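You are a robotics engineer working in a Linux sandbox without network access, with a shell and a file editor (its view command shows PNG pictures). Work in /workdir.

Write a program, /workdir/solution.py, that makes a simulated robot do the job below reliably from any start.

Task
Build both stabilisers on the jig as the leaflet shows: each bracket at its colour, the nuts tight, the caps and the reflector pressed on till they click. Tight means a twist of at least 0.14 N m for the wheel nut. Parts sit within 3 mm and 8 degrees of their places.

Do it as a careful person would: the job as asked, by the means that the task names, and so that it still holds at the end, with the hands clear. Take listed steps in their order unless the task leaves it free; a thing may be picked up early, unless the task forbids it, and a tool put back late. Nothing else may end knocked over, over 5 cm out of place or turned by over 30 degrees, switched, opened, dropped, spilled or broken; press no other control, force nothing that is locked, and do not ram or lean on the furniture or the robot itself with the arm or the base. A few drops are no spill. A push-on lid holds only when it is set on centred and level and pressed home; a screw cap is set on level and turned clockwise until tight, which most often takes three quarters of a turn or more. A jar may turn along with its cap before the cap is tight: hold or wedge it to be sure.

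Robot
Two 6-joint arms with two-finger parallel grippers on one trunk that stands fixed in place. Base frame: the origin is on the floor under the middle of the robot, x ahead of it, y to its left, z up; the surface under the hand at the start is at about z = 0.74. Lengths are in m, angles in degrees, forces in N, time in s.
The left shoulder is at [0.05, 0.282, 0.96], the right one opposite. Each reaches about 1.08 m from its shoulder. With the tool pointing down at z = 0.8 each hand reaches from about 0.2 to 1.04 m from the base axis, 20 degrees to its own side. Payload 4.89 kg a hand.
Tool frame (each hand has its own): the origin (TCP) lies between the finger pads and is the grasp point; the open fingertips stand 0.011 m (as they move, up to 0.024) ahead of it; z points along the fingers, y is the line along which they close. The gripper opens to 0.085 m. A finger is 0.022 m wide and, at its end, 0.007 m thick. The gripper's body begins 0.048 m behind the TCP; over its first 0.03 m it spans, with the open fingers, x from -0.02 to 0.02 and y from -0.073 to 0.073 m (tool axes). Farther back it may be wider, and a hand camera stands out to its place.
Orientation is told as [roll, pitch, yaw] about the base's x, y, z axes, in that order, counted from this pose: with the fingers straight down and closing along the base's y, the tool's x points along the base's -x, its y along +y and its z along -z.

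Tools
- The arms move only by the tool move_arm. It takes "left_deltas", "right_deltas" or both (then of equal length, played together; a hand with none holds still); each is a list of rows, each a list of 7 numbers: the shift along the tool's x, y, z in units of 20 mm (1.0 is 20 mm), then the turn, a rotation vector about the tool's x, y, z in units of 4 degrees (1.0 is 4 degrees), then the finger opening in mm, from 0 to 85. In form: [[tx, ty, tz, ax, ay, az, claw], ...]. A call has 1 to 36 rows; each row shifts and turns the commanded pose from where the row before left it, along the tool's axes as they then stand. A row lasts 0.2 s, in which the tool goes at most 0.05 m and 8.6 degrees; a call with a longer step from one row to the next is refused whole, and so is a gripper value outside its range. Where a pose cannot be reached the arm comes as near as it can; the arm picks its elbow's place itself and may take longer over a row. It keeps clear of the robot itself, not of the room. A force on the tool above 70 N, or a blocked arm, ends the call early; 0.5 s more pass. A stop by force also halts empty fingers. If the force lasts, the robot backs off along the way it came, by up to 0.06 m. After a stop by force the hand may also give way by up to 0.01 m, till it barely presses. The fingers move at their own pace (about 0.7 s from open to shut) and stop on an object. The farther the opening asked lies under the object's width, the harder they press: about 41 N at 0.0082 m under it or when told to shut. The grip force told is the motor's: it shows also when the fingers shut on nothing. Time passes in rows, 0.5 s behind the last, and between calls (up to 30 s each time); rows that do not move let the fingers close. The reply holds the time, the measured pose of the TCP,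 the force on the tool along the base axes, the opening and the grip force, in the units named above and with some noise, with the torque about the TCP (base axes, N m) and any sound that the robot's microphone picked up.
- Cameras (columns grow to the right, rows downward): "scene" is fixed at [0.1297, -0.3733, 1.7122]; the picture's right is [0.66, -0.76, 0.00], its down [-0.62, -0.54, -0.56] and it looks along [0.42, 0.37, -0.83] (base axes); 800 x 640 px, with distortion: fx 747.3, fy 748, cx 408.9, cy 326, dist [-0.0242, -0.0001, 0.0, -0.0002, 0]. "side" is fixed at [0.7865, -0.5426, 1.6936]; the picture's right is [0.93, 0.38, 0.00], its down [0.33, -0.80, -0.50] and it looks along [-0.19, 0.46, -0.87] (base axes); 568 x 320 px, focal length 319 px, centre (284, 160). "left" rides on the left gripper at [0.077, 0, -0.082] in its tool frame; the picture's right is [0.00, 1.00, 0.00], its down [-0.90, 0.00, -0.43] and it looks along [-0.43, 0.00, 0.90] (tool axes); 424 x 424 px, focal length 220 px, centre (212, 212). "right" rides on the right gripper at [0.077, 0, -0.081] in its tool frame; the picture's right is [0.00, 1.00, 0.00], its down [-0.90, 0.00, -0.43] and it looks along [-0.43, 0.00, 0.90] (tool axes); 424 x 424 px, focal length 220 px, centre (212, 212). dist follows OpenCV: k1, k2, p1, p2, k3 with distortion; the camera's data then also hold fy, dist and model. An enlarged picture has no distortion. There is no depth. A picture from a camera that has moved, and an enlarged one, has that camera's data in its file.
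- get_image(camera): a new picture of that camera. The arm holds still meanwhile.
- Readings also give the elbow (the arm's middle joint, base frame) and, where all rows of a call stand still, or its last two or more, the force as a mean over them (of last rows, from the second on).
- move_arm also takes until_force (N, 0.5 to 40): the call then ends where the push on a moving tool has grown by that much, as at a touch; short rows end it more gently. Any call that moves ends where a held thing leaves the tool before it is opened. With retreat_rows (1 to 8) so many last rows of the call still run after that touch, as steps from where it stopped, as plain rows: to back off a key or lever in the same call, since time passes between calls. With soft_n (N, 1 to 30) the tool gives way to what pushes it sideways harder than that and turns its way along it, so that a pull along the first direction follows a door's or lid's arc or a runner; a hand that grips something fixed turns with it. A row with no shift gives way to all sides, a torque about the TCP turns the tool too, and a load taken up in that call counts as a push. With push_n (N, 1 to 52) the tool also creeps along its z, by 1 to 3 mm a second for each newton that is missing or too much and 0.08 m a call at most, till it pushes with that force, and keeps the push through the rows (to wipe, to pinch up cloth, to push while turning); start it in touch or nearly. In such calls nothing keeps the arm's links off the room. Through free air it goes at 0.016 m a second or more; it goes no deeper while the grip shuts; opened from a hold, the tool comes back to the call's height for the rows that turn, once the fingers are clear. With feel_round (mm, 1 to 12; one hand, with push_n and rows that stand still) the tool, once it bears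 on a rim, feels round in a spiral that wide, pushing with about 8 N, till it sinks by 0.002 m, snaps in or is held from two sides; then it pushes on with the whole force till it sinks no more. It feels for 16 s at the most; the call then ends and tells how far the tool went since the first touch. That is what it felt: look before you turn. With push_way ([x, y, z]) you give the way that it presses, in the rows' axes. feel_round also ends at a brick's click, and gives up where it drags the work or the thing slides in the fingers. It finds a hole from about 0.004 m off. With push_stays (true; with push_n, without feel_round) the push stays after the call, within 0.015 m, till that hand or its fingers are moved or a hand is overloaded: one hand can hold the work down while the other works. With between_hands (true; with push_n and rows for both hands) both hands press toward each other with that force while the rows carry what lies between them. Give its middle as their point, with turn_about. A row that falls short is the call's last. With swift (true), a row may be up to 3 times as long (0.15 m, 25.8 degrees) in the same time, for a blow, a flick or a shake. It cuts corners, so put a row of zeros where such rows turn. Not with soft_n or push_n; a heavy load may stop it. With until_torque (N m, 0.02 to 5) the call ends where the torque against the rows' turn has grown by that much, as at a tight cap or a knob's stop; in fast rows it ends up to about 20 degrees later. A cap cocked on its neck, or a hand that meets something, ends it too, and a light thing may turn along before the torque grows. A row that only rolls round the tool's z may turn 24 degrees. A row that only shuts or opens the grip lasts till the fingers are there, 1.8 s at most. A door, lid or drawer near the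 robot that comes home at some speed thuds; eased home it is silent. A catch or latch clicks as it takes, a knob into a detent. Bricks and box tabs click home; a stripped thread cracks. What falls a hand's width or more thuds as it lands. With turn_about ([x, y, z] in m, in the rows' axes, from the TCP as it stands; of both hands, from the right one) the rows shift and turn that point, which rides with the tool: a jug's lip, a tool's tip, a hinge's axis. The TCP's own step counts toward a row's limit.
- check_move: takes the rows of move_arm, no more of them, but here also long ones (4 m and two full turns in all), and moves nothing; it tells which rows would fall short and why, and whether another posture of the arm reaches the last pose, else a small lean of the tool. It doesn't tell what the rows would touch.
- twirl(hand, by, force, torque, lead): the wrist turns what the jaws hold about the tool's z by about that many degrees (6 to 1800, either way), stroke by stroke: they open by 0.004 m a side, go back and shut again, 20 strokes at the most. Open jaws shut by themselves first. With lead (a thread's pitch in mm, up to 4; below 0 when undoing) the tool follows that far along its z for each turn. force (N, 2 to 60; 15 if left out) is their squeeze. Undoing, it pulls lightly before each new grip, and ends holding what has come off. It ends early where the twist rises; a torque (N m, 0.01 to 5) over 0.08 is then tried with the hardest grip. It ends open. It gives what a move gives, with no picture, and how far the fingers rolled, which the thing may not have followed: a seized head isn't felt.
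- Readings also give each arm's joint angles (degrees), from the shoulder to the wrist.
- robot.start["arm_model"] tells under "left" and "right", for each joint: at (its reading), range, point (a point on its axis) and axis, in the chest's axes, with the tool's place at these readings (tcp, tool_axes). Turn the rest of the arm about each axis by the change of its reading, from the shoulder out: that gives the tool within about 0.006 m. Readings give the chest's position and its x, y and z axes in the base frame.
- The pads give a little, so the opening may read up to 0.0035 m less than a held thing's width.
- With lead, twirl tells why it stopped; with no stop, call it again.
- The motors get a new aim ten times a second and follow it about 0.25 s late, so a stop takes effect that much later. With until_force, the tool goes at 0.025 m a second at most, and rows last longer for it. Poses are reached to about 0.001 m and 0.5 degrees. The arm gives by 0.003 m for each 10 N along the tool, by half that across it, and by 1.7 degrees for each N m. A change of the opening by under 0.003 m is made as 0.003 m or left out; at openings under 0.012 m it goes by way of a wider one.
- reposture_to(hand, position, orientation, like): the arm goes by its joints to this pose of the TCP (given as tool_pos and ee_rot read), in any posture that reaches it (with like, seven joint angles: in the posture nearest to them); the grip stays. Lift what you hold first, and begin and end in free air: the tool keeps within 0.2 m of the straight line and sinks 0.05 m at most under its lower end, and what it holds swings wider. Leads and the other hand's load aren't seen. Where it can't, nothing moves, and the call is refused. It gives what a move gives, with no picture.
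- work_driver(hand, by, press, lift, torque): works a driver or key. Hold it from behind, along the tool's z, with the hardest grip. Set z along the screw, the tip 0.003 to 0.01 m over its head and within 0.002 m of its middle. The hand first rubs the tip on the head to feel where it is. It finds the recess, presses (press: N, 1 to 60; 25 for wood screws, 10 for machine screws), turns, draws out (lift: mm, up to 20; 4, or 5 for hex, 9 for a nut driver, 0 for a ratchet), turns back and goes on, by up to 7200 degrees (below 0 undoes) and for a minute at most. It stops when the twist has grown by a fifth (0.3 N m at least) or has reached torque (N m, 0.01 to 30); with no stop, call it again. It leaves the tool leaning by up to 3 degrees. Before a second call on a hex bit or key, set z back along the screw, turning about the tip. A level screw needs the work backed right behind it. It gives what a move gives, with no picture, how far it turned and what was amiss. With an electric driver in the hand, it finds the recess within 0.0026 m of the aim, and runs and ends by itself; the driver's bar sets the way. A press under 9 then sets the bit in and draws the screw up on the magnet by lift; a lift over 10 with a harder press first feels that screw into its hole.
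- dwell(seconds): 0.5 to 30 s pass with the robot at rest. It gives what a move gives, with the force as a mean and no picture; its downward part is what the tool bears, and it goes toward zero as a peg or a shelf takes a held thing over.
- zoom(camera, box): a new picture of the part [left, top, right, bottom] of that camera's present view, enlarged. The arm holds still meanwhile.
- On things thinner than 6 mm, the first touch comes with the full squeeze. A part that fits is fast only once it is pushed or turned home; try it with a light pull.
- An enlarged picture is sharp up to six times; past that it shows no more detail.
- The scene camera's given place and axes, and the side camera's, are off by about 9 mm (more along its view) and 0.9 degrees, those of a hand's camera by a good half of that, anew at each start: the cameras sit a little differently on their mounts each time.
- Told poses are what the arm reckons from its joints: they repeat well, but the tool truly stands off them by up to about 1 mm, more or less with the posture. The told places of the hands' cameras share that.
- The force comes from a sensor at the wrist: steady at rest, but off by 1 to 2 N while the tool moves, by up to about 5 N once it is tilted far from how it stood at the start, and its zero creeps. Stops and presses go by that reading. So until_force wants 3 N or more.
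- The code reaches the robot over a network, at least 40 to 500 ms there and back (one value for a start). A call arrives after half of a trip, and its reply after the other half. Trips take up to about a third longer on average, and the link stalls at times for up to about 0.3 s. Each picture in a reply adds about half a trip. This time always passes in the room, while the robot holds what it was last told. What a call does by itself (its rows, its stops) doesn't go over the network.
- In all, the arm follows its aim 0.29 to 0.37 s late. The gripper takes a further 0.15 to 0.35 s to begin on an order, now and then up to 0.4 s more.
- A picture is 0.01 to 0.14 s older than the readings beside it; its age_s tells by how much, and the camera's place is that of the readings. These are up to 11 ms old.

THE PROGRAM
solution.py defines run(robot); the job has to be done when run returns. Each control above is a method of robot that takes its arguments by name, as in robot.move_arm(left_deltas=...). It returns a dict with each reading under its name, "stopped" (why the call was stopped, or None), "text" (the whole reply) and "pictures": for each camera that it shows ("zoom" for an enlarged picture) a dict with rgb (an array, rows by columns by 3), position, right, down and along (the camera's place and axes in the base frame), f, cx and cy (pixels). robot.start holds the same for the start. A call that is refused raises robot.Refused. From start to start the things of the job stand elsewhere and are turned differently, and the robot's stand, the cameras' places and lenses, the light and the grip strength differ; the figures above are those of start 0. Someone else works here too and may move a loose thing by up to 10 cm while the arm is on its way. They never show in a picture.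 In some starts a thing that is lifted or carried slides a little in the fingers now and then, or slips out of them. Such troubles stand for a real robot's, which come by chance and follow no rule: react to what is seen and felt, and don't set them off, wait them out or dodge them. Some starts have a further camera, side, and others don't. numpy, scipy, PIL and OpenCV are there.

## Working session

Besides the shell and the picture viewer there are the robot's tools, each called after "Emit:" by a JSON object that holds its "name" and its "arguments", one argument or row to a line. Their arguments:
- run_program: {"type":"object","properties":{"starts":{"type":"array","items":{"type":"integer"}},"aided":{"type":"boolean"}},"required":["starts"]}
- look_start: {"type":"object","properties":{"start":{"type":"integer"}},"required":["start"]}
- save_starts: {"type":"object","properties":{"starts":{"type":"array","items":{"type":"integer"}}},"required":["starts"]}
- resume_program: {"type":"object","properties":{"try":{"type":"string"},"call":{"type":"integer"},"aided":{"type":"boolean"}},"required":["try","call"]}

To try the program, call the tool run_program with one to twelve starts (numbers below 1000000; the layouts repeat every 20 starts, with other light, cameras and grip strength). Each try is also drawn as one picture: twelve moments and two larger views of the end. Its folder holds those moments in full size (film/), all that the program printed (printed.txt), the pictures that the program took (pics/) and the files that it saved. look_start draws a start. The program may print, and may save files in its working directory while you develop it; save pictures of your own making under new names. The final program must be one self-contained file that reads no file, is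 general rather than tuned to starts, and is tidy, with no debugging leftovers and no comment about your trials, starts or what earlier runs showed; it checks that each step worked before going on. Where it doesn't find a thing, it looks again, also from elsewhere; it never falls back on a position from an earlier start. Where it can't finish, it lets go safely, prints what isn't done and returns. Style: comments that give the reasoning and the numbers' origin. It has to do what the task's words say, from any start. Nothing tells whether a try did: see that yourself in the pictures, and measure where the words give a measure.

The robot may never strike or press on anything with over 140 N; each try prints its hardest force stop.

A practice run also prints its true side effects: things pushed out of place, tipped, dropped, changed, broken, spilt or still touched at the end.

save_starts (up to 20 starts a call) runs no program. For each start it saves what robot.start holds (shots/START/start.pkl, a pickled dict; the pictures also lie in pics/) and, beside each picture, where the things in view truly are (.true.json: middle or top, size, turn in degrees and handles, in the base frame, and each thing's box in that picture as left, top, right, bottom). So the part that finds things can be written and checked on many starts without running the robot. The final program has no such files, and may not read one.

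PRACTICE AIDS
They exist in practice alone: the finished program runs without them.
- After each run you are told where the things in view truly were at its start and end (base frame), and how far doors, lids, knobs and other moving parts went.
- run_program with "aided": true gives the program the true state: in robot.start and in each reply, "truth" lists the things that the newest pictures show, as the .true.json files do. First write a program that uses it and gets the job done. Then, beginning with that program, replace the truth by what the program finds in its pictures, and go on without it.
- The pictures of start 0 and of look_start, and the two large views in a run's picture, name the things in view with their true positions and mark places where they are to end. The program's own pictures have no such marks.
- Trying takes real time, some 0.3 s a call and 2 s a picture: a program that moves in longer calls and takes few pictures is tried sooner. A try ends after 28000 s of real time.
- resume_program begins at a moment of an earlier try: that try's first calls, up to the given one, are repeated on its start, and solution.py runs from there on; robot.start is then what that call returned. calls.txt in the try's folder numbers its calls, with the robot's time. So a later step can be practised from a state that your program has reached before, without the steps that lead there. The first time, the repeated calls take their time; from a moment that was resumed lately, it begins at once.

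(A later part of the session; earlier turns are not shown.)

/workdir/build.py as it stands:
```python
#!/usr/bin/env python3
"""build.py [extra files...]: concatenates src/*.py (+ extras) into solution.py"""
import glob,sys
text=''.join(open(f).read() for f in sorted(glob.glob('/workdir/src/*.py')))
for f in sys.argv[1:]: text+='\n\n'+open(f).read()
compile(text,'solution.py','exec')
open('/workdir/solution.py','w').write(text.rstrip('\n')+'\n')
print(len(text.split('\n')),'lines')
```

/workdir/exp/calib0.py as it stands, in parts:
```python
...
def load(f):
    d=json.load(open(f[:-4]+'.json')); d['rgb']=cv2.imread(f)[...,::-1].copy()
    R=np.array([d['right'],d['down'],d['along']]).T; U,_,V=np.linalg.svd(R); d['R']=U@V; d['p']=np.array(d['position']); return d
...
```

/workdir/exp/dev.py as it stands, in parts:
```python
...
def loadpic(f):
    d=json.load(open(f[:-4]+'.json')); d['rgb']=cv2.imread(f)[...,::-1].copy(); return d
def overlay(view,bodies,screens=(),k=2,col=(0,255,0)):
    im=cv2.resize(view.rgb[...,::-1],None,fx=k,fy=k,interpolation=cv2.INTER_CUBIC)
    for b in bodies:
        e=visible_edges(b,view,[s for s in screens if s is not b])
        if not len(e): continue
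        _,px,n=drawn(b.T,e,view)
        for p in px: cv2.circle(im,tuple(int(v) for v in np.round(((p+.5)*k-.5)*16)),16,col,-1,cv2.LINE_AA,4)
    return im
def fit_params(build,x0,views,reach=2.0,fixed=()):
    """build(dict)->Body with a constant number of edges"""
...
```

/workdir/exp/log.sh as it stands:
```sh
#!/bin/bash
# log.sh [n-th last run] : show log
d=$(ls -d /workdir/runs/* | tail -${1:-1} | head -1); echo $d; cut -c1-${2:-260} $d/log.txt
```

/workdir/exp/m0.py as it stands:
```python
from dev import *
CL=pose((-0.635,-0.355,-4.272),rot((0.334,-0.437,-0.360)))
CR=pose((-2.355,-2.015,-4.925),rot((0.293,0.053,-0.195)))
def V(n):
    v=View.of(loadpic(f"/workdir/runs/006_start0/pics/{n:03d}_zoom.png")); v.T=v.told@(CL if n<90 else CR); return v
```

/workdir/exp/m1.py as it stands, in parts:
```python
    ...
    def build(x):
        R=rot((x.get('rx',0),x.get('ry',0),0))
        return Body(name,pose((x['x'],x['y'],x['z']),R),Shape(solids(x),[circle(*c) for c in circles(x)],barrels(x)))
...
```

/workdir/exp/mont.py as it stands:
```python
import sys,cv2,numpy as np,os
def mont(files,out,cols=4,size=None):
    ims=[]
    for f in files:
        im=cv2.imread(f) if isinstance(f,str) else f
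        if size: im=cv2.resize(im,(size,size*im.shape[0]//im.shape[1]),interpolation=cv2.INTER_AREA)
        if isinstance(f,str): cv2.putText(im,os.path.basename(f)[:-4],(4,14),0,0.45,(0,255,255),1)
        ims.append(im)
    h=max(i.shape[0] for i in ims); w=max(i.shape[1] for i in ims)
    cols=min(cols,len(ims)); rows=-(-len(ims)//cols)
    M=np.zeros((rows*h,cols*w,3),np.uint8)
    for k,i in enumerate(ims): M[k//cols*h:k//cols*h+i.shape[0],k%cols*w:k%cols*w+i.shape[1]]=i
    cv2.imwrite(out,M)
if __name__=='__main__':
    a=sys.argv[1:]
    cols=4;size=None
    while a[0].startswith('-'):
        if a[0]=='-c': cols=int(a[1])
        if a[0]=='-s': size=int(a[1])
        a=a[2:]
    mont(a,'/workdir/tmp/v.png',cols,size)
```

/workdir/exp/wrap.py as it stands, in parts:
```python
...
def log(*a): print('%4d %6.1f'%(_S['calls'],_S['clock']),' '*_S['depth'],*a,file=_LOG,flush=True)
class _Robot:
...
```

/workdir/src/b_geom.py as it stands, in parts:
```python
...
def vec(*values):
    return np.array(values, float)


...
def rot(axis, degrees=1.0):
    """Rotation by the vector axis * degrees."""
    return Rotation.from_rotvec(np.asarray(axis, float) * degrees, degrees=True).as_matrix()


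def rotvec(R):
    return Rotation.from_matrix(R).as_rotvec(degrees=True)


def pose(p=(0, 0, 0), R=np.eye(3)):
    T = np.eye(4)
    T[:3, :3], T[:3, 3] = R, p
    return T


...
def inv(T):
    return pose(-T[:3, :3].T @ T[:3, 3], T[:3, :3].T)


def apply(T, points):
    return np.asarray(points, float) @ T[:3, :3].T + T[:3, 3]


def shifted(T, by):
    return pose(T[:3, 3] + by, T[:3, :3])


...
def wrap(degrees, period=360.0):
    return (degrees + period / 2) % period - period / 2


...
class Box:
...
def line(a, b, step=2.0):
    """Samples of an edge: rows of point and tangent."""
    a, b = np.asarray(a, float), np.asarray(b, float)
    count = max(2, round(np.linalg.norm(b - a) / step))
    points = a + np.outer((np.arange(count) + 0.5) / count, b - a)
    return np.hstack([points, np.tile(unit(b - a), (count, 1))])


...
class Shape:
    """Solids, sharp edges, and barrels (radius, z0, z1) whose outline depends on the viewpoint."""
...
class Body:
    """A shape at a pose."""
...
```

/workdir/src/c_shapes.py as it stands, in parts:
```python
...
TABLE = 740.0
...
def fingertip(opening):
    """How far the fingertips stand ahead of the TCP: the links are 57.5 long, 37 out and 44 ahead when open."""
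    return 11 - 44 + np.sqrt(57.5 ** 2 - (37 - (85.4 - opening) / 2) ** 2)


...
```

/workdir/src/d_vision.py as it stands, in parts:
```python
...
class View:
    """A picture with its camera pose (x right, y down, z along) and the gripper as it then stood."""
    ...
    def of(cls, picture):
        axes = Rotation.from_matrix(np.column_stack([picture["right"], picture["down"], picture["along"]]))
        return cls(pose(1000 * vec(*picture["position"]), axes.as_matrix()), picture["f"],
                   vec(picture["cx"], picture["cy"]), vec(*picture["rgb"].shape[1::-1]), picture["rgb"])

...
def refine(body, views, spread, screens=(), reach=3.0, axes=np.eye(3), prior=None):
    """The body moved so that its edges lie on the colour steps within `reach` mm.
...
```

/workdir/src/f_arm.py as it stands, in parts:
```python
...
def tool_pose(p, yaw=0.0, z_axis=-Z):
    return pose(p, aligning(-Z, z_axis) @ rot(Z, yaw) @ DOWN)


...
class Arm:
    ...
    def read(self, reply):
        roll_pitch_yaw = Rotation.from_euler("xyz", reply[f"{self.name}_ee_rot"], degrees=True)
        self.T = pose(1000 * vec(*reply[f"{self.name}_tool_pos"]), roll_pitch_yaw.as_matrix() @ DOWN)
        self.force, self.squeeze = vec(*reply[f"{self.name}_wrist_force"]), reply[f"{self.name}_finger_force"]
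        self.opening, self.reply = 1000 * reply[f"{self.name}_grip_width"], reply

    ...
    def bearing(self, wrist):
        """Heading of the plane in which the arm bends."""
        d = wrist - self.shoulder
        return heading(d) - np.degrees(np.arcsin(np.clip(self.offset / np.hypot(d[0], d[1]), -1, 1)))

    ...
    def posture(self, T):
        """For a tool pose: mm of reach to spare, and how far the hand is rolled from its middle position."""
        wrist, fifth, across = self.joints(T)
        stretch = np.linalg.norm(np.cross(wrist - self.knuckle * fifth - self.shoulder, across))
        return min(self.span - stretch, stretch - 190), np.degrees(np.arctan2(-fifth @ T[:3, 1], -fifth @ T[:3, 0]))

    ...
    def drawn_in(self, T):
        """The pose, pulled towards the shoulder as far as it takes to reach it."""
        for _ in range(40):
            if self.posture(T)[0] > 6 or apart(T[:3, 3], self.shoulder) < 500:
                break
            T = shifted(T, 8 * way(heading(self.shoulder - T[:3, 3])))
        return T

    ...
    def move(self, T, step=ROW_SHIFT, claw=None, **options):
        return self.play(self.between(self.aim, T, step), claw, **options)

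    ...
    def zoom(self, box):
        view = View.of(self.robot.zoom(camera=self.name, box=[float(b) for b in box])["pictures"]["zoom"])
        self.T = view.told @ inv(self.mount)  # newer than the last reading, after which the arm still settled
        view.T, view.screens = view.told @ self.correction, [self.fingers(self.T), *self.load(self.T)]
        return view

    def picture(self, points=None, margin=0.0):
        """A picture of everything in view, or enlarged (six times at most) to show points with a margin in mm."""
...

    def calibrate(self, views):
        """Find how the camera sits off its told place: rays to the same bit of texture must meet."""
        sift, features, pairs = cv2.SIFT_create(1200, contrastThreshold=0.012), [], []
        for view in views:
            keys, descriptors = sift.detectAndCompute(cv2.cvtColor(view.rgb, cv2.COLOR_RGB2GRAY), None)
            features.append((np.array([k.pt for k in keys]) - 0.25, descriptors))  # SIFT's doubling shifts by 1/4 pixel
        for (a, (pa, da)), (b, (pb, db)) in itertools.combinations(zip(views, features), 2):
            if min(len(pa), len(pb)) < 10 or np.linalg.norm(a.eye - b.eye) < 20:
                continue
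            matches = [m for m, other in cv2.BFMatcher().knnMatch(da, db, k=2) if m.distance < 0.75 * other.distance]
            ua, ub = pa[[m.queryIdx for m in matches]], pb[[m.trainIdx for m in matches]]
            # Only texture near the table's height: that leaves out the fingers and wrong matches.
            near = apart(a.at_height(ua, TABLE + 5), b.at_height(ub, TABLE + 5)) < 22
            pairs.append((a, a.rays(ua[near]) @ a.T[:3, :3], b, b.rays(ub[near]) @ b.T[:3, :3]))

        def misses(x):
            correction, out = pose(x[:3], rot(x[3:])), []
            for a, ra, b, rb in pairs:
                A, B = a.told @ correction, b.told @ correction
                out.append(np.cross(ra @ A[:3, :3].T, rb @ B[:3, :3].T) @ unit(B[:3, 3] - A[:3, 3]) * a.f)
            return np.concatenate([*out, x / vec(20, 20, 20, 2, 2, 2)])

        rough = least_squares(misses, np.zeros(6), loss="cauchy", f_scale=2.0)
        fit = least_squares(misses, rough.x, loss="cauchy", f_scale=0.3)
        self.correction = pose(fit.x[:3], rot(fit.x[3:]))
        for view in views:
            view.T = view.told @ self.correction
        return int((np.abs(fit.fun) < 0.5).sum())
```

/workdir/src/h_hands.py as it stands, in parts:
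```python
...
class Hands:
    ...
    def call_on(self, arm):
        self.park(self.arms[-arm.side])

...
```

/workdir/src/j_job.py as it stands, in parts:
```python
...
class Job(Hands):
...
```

View /workdir/tmp/v.png

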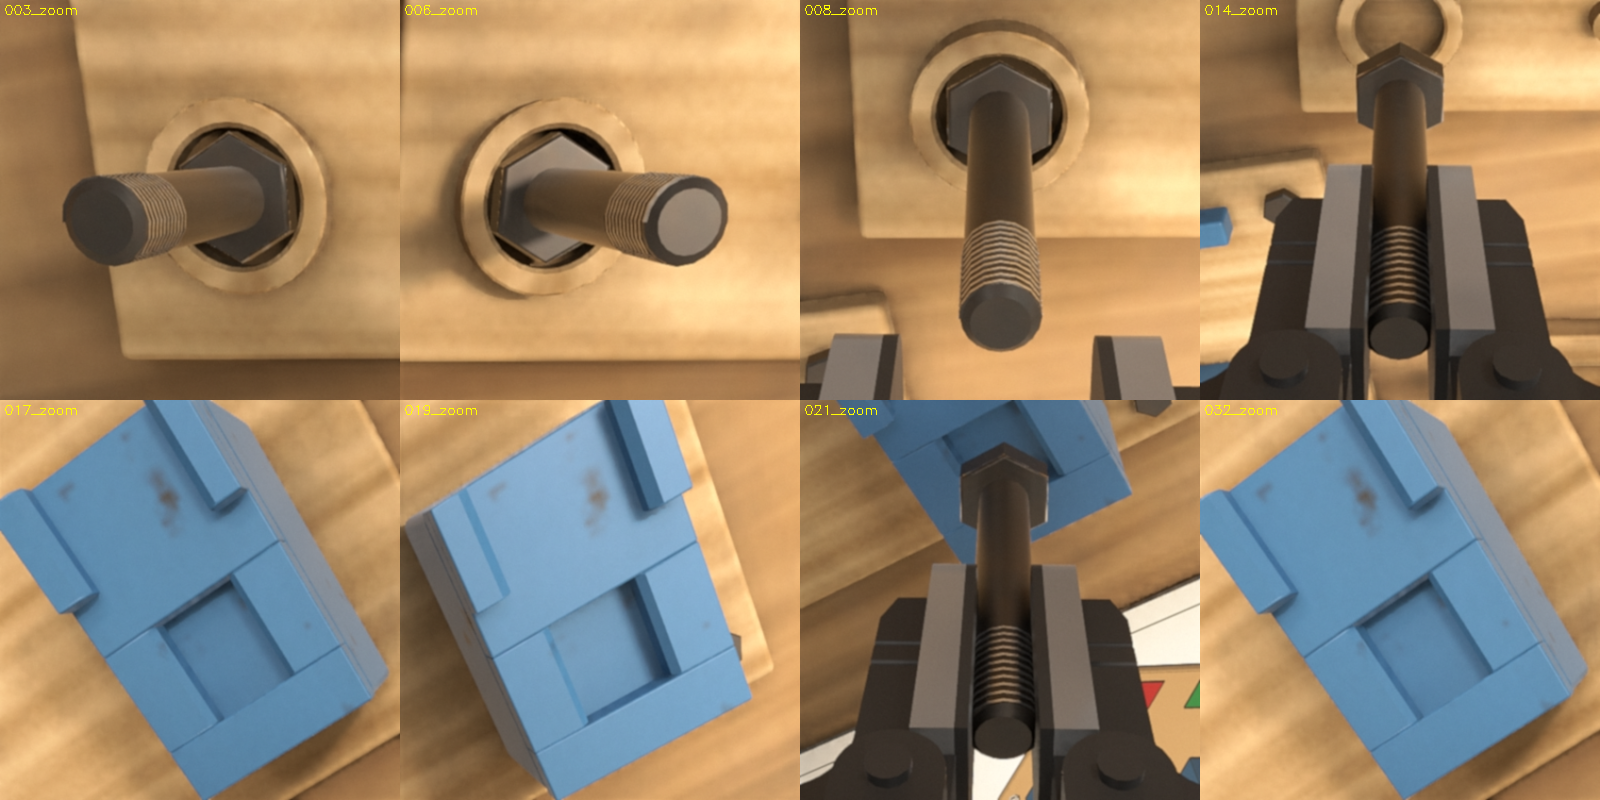

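```bash
cd /workdir/exp; cat calib0.py | head -60; cat > m5.py <<'E'
from m0 import *
import pickle
st=pickle.load(open('/workdir/shots/0/start.pkl','rb'))
class Rb: start=st
ims=[]
for name,C,files in (('left',CL,['011_start0/pics/014_zoom.png','011_start0/pics/021_zoom.png']+[f[14:] for f in sorted(glob.glob('/workdir/runs/010_start0/pics/*zoom.png'))[-3:-1]]),('right',CR,[f[14:] for f in sorted(glob.glob('/workdir/runs/010_start0/pics/*zoom.png'))[2:13:10]])):
  a=Arm(Rb,name)
  for f in files:
    v=View.of(loadpic('/workdir/runs/'+f)); T=v.told@inv(a.mount); v.T=v.told@C
    w0={'014':9.8,'021':9.8}.get(f[-12:-9],32 if len(ims)!=5 else 20)
    def pads(x):
        tip=fingertip(w0)+x['dz']; S=[Box((-11,11),(x['y']+s*x['w']/2,x['y']+s*(x['w']/2+7.5)),(tip-37.5,tip)) for s in (1,-1)]
        E=[]
        for s in (1,-1):
            for yy in (x['w']/2,x['w']/2+x['t']): E.append(line((11,x['y']+s*yy,tip-1),(11,x['y']+s*yy,tip-36)))
            for zz in (tip,tip-37.5): E.append(line((11,x['y']+s*(x['w']/2+.5),zz),(11,x['y']+s*(x['w']/2+7),zz),.5))
        return Body('p',T@pose((x['x'],0,0)),Shape(S,E))
    b=fit_params(pads,dict(y=-.5 if name=='left' else 0,w=w0,t=7.5,dz=0,x=0),[v],1.2); ims.append(overlay(v,[b],k=1))
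mont(ims,'/workdir/tmp/v.png',3,420)
E
python3 m5.py
```

```text
import cv2,numpy as np,json,sys,glob
from scipy.optimize import least_squares
from scipy.spatial.transform import Rotation as Rot
def load(f):
    d=json.load(open(f[:-4]+'.json')); d['rgb']=cv2.imread(f)[...,::-1].copy()
    R=np.array([d['right'],d['down'],d['along']]).T; U,_,V=np.linalg.svd(R); d['R']=U@V; d['p']=np.array(d['position']); return d
def rays(d,uv,x):
    R=d['R']@Rot.from_rotvec(x[3:6]).as_matrix(); p=d['p']+d['R']@x[:3]
    v=np.c_[(uv[:,0]+.5-d['cx'])/d['f'],(uv[:,1]+.5-d['cy'])/d['f'],np.ones(len(uv))]@R.T
    return p,v/np.linalg.norm(v,axis=1)[:,None]
def calib(ps):
    sift=cv2.SIFT_create(contrastThreshold=0.015)
    F=[]
    for d in ps:
        g=cv2.cvtColor(d['rgb'],cv2.COLOR_RGB2GRAY)
        k,de=sift.detectAndCompute(g,None); F.append((np.array([q.pt for q in k])-0.25,de))
    M=[]
    x=np.zeros(6)
    for i in range(len(ps)):
        for j in range(i):
            m=cv2.BFMatcher().knnMatch(F[i][1],F[j][1],k=2); m=[a for a,b in m if a.distance<.75*b.distance]
            a=F[i][0][[q.queryIdx for q in m]]; b=F[j][0][[q.trainIdx for q in m]]
            if len(a)<5: continue
            p,v=rays(ps[i],a,x); q,w=rays(ps[j],b,x)
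            A=p+v*((0.745-p[2])/v[:,2])[:,None]; B=q+w*((0.745-q[2])/w[:,2])[:,None]
            ok=np.linalg.norm(A-B,axis=1)<0.025
            M.append((i,j,a[ok],b[ok]))
    print(sum(len(m[2]) for m in M))
    def res(x):
        o=[]
        for i,j,a,b in M:
            p,v=rays(ps[i],a,x); q,w=rays(ps[j],b,x)
            n=np.cross(v,w); o.append((n@(q-p))/np.linalg.norm(q-p)*220)
        return np.concatenate(o)
    r=least_squares(res,x,loss='cauchy',f_scale=0.3,x_scale=[1e-3]*3+[3e-3]*3)
    C=np.linalg.inv(r.jac.T@r.jac)*0.3**2
    print(r.x[:3]*1000,np.degrees(r.x[3:]),'med',np.median(abs(res(r.x))),'sd',np.sqrt(np.diag(C))*[1000,1000,1000,57,57,57])
    Z=[]
    for i,j,a,b in M:
        p,v=rays(ps[i],a,r.x); q,w=rays(ps[j],b,r.x)
        c=(v*w).sum(1); t=((v@(q-p))-c*(w@(q-p)))/(1-c*c); Z+=list((p+v*t[:,None])[c<0.97,2])
    print(np.histogram(Z,np.arange(0.735,0.756,0.001))[0])
    return r.x
if __name__=='__main__':
    calib([load(f) for f in sys.argv[1:]])
{'y': -0.82, 'w': 11.49, 't': 5.17, 'dz': 1.48, 'x': -2.12} agree 0.66
{'y': 0.13, 'w': 9.18, 't': 6.93, 'dz': -1.03, 'x': 0.23} agree 0.48
{'y': -0.12, 'w': 32.42, 't': 6.62, 'dz': 0.23, 'x': -0.87} agree 0.48
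{'y': -0.09, 'w': 33.18, 't': 6.77, 'dz': 1.86, 'x': -2.43} agree 0.53
{'y': 0.7, 'w': 32.67, 't': 7.5, 'dz': -0.79, 'x': -0.88} agree 0.91
{'y': 0.74, 'w': 21.01, 't': 6.79, 'dz': 0.74, 'x': -1.98} agree 0.66
```

View /workdir/tmp/v.png

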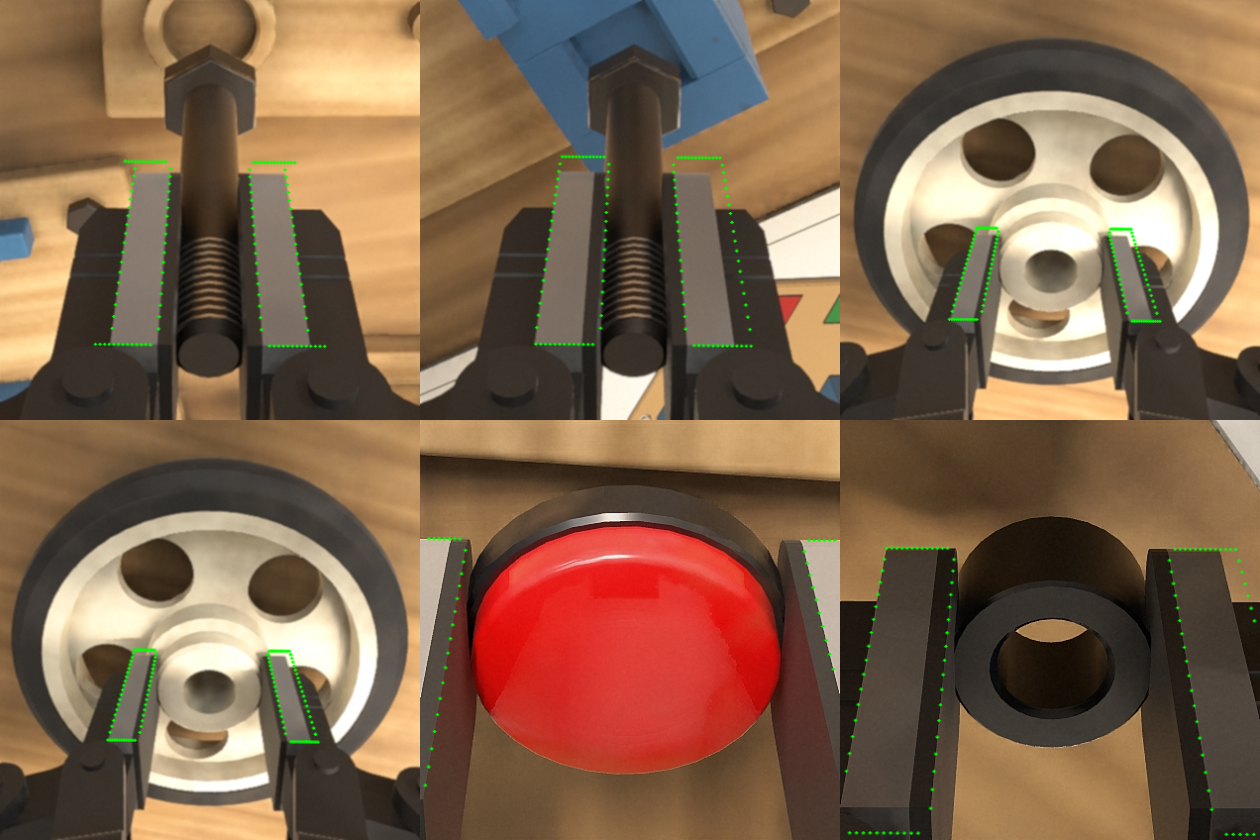

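```bash
cd /workdir; df -h . | tail -1
python3 - <<'E'
s=open('/workdir/src/f_arm.py').read()
new='''    def panorama(self):
        """The two thirds of the view that the fingers leave free, put together from six threefold enlargements."""
        whole, (width, height) = self.picture(), self.lens.size.astype(int)
        rgb = cv2.resize(whole.rgb, None, fx=3, fy=3)[:2 * height]
        for row, column in itertools.product(range(2), range(3)):
            tile = self.zoom(vec(column * width, row * height, (column + 1) * width, (row + 1) * height) / 3).rgb
            place = rgb[row * height:(row + 1) * height, column * width:(column + 1) * width]
            place[:] = np.clip(tile * (place.mean(axis=(0, 1)) / tile.mean(axis=(0, 1))), 0, 255)  # each has its own exposure
        view = View(whole.T, 3 * whole.f, 3 * whole.centre, vec(3 * width, 2 * height), rgb)
        view.told, view.screens = whole.told, whole.screens
        return view

    def calibrate(self, views):'''
open('/workdir/src/f_arm.py','w').write(s.replace("    def calibrate(self, views):",new))
E
cat > exp/t3.py <<'E'
def run(robot):
  try:
    job=Job(_Robot(robot)); out={}
    for side in (1,-1):
        job.call_on(job.arms[side]) if side<0 else job.arms[-1].move(shifted(job.arms[-1].T,max(1060-job.arms[-1].T[2,3],0)*Z)) or job.arms[-1].move(tool_pose((390,-450,1060)))
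        a=job.arms[side]; views=[]; cal=[]
        a.move(shifted(a.aim,max(1050-a.T[2,3],0)*Z),claw=85)
        ys=(480,280,80) if side>0 else (-520,-320,-120)
        for x,lean,yy in ((720,15,ys),(500,0,ys[::-1])):
            for y in yy:
                a.move(a.drawn_in(tool_pose((x,y,1050),0,rot(Y,-lean)@-Z))); views.append(a.panorama())
        S=vec(600,side*100,TABLE)
        for yaw,lx,ly in ((0,0,0),(0,22,0),(0,-22,0),(60,0,15),(130,0,0),(-60,0,-15),(-130,0,0)):
            T=tool_pose((0,0,0),yaw+a.bearing(S),rot((lx,ly,0))@-Z); p=S-T[:3,2]*310/-T[2,2]
            a.move(shifted(T,p)); cal.append(a.picture(S[None],110)); log(a.posture(a.T),a.reply['stopped'])
        t=time.process_time(); n=a.calibrate(cal); c1=a.correction; log(side,n,c1[:3,3],rotvec(c1[:3,:3]),time.process_time()-t)
        out[side]=dict(pan=[(v.told,v.f,v.centre,cv2.imencode('.png',v.rgb)[1]) for v in views],cal=[(v.told,v.f,v.centre,cv2.imencode('.png',v.rgb)[1]) for v in cal],c=c1,mount=a.mount)
        a.move(tool_pose((500,side*300,1050)))
    pickle.dump(out,open('survey.pkl','wb')); log('real',time.time()-_S['t0'])
  except Exception: log(traceback.format_exc())
E
python3 build.py exp/wrap.py exp/t3.py
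```

```text
/dev/vda        252G  1.6G   80G   2% /
1362 lines
```

Emit:
{"name": "run_program", "arguments": {
  "starts": [0,5]
}}

```text
start 0: the program ran to its end; ended at 113 s after 131 calls; force stops 0; side effects: none; picture: runs/012_start0/film.png
truly, at the start (base frame, m): wheel bolt middle [0.492, 0.188, 0.785], turned -99.0 degrees; green-banded bracket middle [0.628, 0.268, 0.77], turned 173.0 degrees; thick spacer middle [0.416, 0.317, 0.75], turned -104.0 degrees; wheel washer middle [0.507, 0.286, 0.759], turned -99.0 degrees; brass bush middle [0.474, 0.043, 0.755], turned -42.0 degrees; stabiliser wheel middle [0.75, 0.411, 0.755], turned 80.0 degrees; wheel washer middle [0.441, 0.195, 0.759], turned -99.0 degrees; wheel bolt middle [0.574, -0.15, 0.785], turned -93.0 degrees; red-banded bracket middle [0.65, -0.193, 0.77], turned -1.0 degrees; thick spacer middle [0.701, -0.132, 0.746], turned 102.0 degrees; wheel washer middle [0.568, -0.25, 0.759], turned -93.0 degrees; brass bush middle [0.603, 0.046, 0.763], turned 121.0 degrees; stabiliser wheel middle [0.818, -0.268, 0.755], turned 33.0 degrees; wheel washer middle [0.522, -0.147, 0.759], turned -93.0 degrees; wheel nut middle [0.448, 0.245, 0.763], turned -99.0 degrees; hub cap middle [0.366, 0.397, 0.754], turned -148.0 degrees
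truly, at the end (base frame, m): wheel bolt middle [0.492, 0.188, 0.785], turned -99.0 degrees; green-banded bracket middle [0.628, 0.268, 0.77], turned 173.0 degrees; thick spacer middle [0.416, 0.317, 0.75], turned -104.0 degrees; wheel washer middle [0.507, 0.286, 0.759], turned -99.0 degrees; brass bush middle [0.474, 0.043, 0.755], turned -42.0 degrees; stabiliser wheel middle [0.75, 0.411, 0.755], turned 80.0 degrees; wheel washer middle [0.441, 0.195, 0.759], turned -99.0 degrees; wheel bolt middle [0.574, -0.15, 0.785], turned -93.0 degrees; red-banded bracket middle [0.65, -0.193, 0.77], turned -1.0 degrees; thick spacer middle [0.701, -0.132, 0.746], turned 102.0 degrees; wheel washer middle [0.568, -0.25, 0.759], turned -93.0 degrees; brass bush middle [0.603, 0.046, 0.763], turned 121.0 degrees; stabiliser wheel middle [0.818, -0.268, 0.755], turned 33.0 degrees; wheel washer middle [0.522, -0.147, 0.759], turned -93.0 degrees; wheel nut middle [0.448, 0.245, 0.763], turned -99.0 degrees; hub cap middle [0.366, 0.397, 0.754], turned -148.0 degrees

start 5: the program ran to its end; ended at 91 s after 131 calls; force stops 0; side effects: none; picture: runs/012_start5/film.png
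truly, at the start (base frame, m): wheel bolt middle [0.674, 0.132, 0.785], turned -81.0 degrees; green-banded bracket middle [0.829, 0.321, 0.77], turned -165.0 degrees; thick spacer middle [0.859, 0.195, 0.746], turned -94.0 degrees; wheel washer middle [0.658, 0.231, 0.759], turned -81.0 degrees; brass bush middle [0.891, 0.084, 0.763], turned 38.0 degrees; stabiliser wheel middle [1.035, 0.408, 0.755], turned 131.0 degrees; wheel washer middle [0.622, 0.124, 0.759], turned -81.0 degrees; wheel bolt middle [0.779, -0.168, 0.785], turned -92.0 degrees; red-banded bracket middle [0.856, -0.231, 0.77], turned -3.0 degrees; thick spacer middle [0.851, -0.41, 0.746], turned 123.0 degrees; wheel washer middle [0.775, -0.268, 0.759], turned -92.0 degrees; brass bush middle [0.771, -0.406, 0.755], turned 81.0 degrees; stabiliser wheel middle [1.028, -0.298, 0.755], turned 63.0 degrees; wheel washer middle [0.727, -0.166, 0.759], turned -92.0 degrees; wheel nut middle [0.615, 0.174, 0.763], turned -81.0 degrees; hub cap middle [0.605, 0.308, 0.761], turned -160.0 degrees
truly, at the end (base frame, m): wheel bolt middle [0.674, 0.132, 0.785], turned -81.0 degrees; green-banded bracket middle [0.829, 0.321, 0.77], turned -165.0 degrees; thick spacer middle [0.859, 0.195, 0.746], turned -94.0 degrees; wheel washer middle [0.658, 0.231, 0.759], turned -81.0 degrees; brass bush middle [0.891, 0.084, 0.763], turned 38.0 degrees; stabiliser wheel middle [1.035, 0.408, 0.755], turned 131.0 degrees; wheel washer middle [0.622, 0.124, 0.759], turned -81.0 degrees; wheel bolt middle [0.779, -0.168, 0.785], turned -92.0 degrees; red-banded bracket middle [0.856, -0.231, 0.77], turned -3.0 degrees; thick spacer middle [0.851, -0.41, 0.746], turned 123.0 degrees; wheel washer middle [0.775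, -0.268, 0.759], turned -92.0 degrees; brass bush middle [0.771, -0.406, 0.755], turned 81.0 degrees; stabiliser wheel middle [1.028, -0.298, 0.755], turned 63.0 degrees; wheel washer middle [0.727, -0.166, 0.759], turned -92.0 degrees; wheel nut middle [0.615, 0.174, 0.763], turned -81.0 degrees; hub cap middle [0.605, 0.308, 0.761], turned -160.0 degrees
```

```bash
/workdir/exp/log.sh 2; /workdir/exp/log.sh 1
```

```text
/workdir/runs/012_start0
  53   31.4  (np.float64(206.6600795404894), np.float64(-0.09838945989395115)) None
  55   33.2  (np.float64(85.46389792058108), np.float64(18.401545651159452)) None
  57   36.4  (np.float64(280.92587898936574), np.float64(-21.650292119080028)) None
  59   40.1  (np.float64(80.94178192791196), np.float64(56.00590271225385)) None
  61   43.9  (np.float64(205.46574071559553), np.float64(130.074413011676)) None
  63   49.8  (np.float64(304.848253783494), np.float64(-55.25527679600119)) None
  65   52.6  (np.float64(203.81705654983284), np.float64(-130.2340695728267)) None
  65   52.6  1 1693 [ -2.23   4.28 -19.47] [ 0.41 -0.18 -0.5 ] 0.5822602239999999
 118   89.3  (np.float64(205.04337963059993), np.float64(-0.1072441836104529)) None
 120   91.9  (np.float64(280.5155468416764), np.float64(21.815257631946874)) None
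 122   94.2  (np.float64(82.66633768748193), np.float64(-18.650969561432778)) None
 124   97.0  (np.float64(81.28347486783196), np.float64(64.07596665375192)) None
 126   99.9  (np.float64(205.91137007281202), np.float64(129.9500709353897)) None
 128  105.8  (np.float64(303.4258270279516), np.float64(-64.5897324786993)) None
 130  108.7  (np.float64(205.75508260094625), np.float64(-130.21600390983008)) None
 130  108.7  -1 1187 [-4.01 -1.75 -3.28] [ 0.32  0.36 -0.55] 0.630924561
 131  113.3  real 74.44591188430786
/workdir/runs/012_start5
  53   23.9  (np.float64(206.31809737384742), np.float64(0.18188214242767858)) None
  55   25.3  (np.float64(84.61261848471872), np.float64(18.17936422610223)) None
  57   27.4  (np.float64(280.6886015374339), np.float64(-22.068421014688667)) None
  59   30.0  (np.float64(82.15092757863329), np.float64(55.84681005541706)) None
  61   32.8  (np.float64(206.21073823662516), np.float64(129.68642374619145)) None
  63   39.3  (np.float64(304.2950704564796), np.float64(-55.19635857444741)) None
  65   41.9  (np.float64(206.1270113993221), np.float64(-130.12291878461843)) None
  65   41.9  1 646 [ 4.3  -1.89  4.63] [-0.21  0.65  0.1 ] 0.48480031300000004
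 118   68.5  (np.float64(204.48495454700594), np.float64(-0.2013477094663)) None
 120   69.9  (np.float64(281.0596546487542), np.float64(21.89523962197256)) None
 122   72.8  (np.float64(82.2313081214545), np.float64(-18.470505555015656)) None
 124   76.4  (np.float64(80.57138264658056), np.float64(63.918025476271254)) None
 126   79.0  (np.float64(205.62349518197993), np.float64(130.18637532916694)) None
 128   84.6  (np.float64(303.33120681417375), np.float64(-64.85677897133212)) None
 130   87.3  (np.float64(205.59413405814928), np.float64(-130.14734179000607)) None
 130   87.3  -1 296 [-6.21  2.11 -3.55] [-0.27 -0.63  0.44] 0.36535883999999985
 131   91.5  real 65.81457281112671
```

```bash
cd /workdir/exp; cat > sv.py <<'E'
from dev import *
import pickle,time
def load_survey(folder):
    out=pickle.load(open(folder+'/survey.pkl','rb')); R={}
    for side,d in out.items():
        mk=lambda t:(lambda im:View(t[0],t[1],t[2],vec(*im.shape[1::-1]),im))(cv2.imdecode(t[3],1))
        R[side]=dict(pan=[mk(t) for t in d['pan']],cal=[mk(t) for t in d['cal']],c=d['c'],mount=d['mount'])
    return R
if __name__=='__main__':
    S=load_survey(sys.argv[1])
    ims=[v.rgb[::-1,::-1,::-1] for s in (1,-1) for v in S[s]['pan']]
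    mont([ims[i] for i in (0,1,2,8,7,6,5,4,3,9,10,11)],'/workdir/tmp/v.png',3,560)
    for s in (1,-1):
        for name,vs in (('pan',S[s]['pan']),('both',S[s]['pan']+S[s]['cal']),('cal+2',S[s]['pan'][2:4]+S[s]['cal'])):
            a=Arm.__new__(Arm)
            for v in vs: v.T=v.told
            t=time.time(); n=a.calibrate(vs); print(s,name,n,a.correction[:3,3],rotvec(a.correction[:3,:3]),round(time.time()-t,1))
E
python3 sv.py ../runs/012_start0
```

```text
1 pan 292 [ 2.37 -1.62 -5.86] [ 0.4  -0.38 -0.36] 1.5
1 both 2495 [-1.42  0.56 -4.3 ] [ 0.44 -0.32 -0.36] 2.2
1 cal+2 1944 [-2.25  0.73 -3.89] [ 0.48 -0.2  -0.34] 0.9
-1 pan 323 [-1.63  2.49 -1.03] [-0.15  0.16 -0.03] 1.4
-1 both 2016 [-3.89 -1.96 -4.18] [ 0.26  0.22 -0.04] 2.1
-1 cal+2 1476 [-3.2  -1.76 -4.01] [ 0.3   0.15 -0.18] 1.1
```

View /workdir/tmp/v.png

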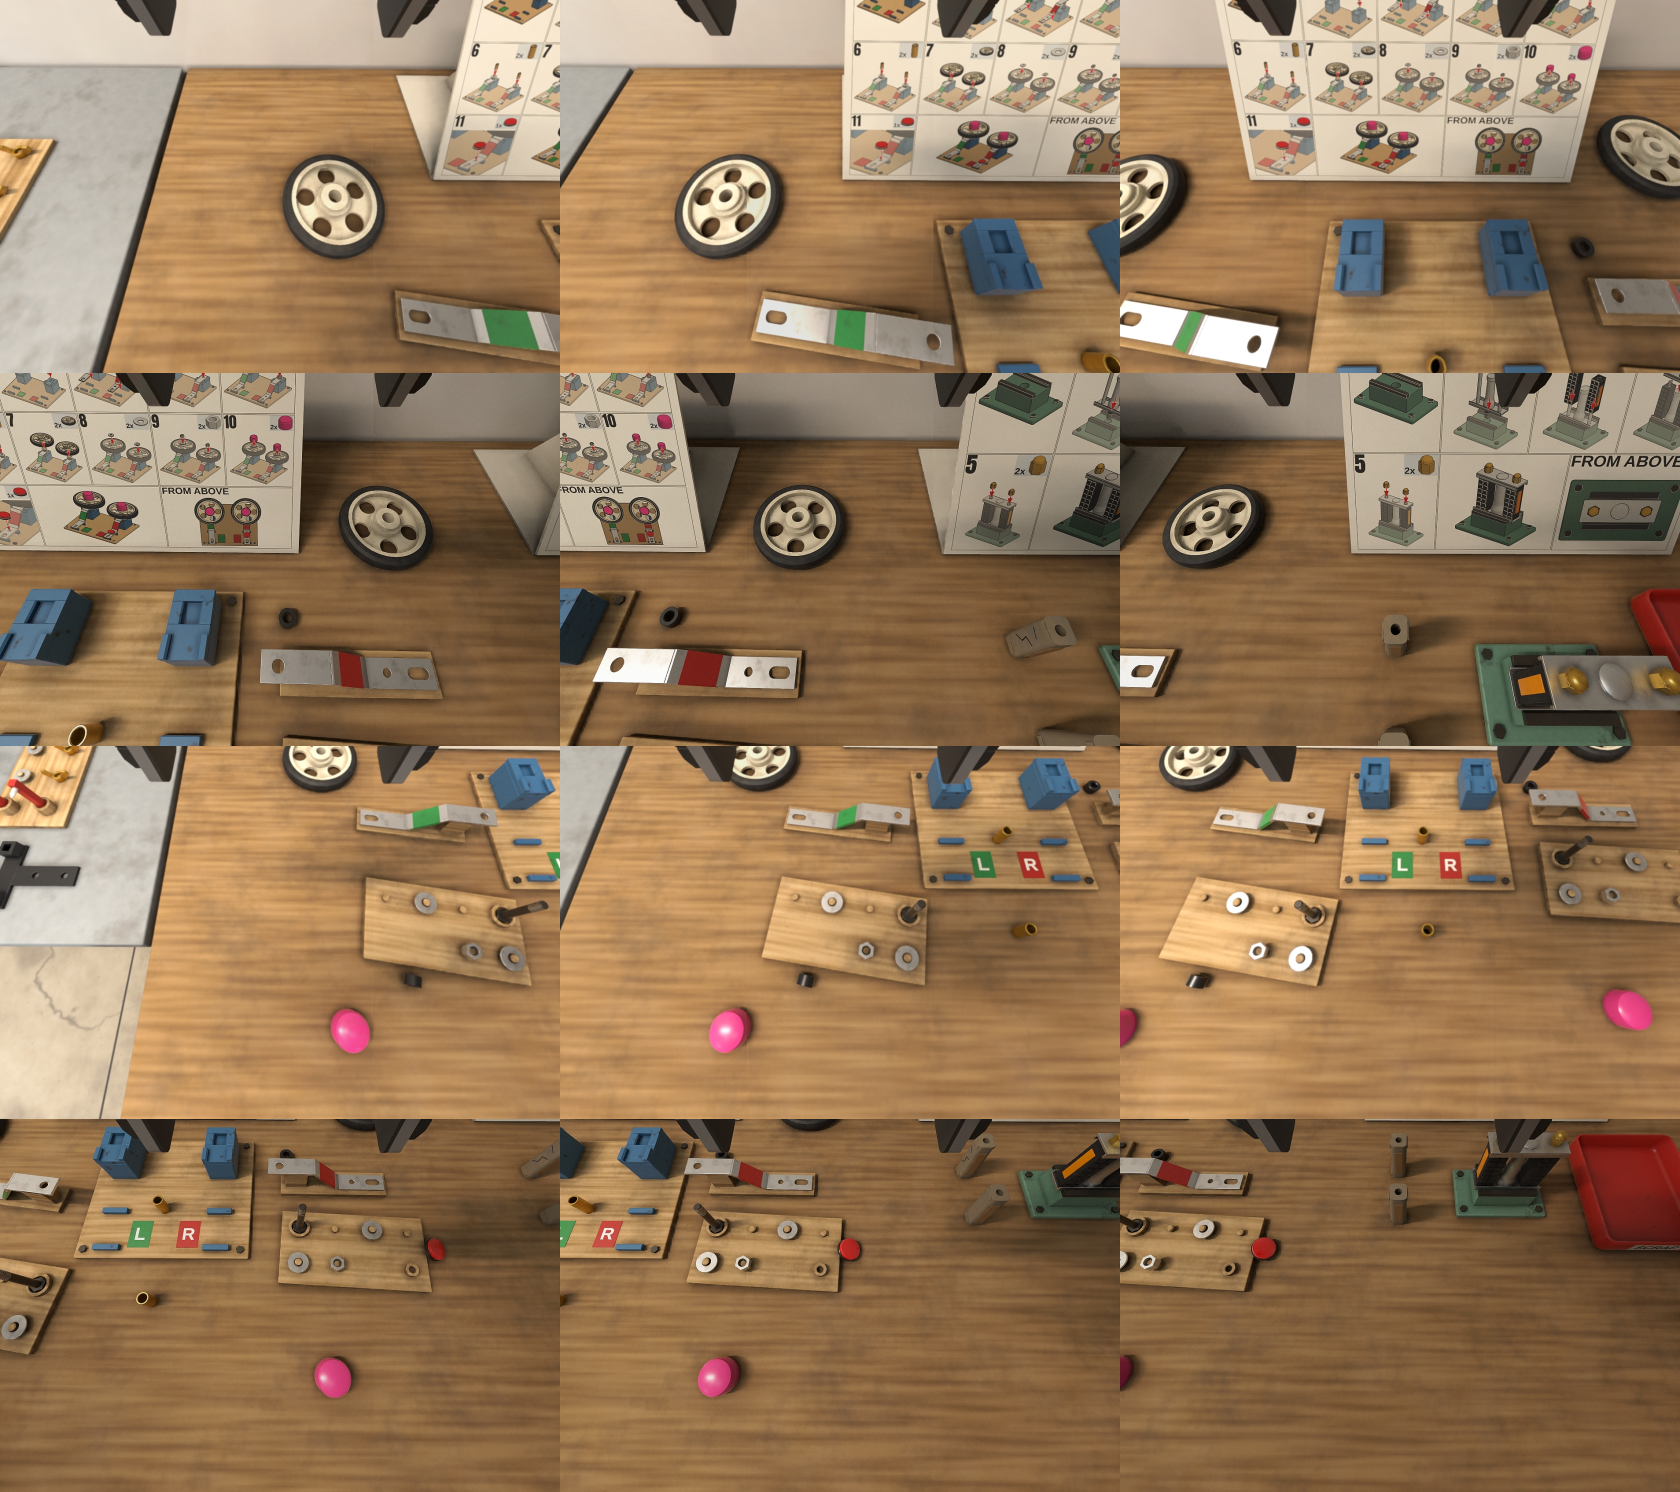

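```bash
cd /workdir
python3 - <<'E'
s=open('/workdir/exp/t3.py').read()
a=s.index("        S=vec(600"); b=s.index("        out[side]=")
s=s[:a]+'''        c1=a.opening
        for sd in (1,-1): cal.append(a.picture(apply(a.T,[(x,sd*y,z) for x in (-11,11) for y in (42.5,50) for z in (11,-26)]),7))
'''+s[b:]
s=s.replace("        a.move(tool_pose((500,side*300,1050)))\n","        if side>0: a.move(tool_pose((400,450,1050)))\n").replace("job.call_on(job.arms[side]) if side<0 else","None if side<0 else")
open('/workdir/exp/t3.py','w').write(s)
E
python3 build.py exp/wrap.py exp/t3.py
```

```text
1359 lines
```

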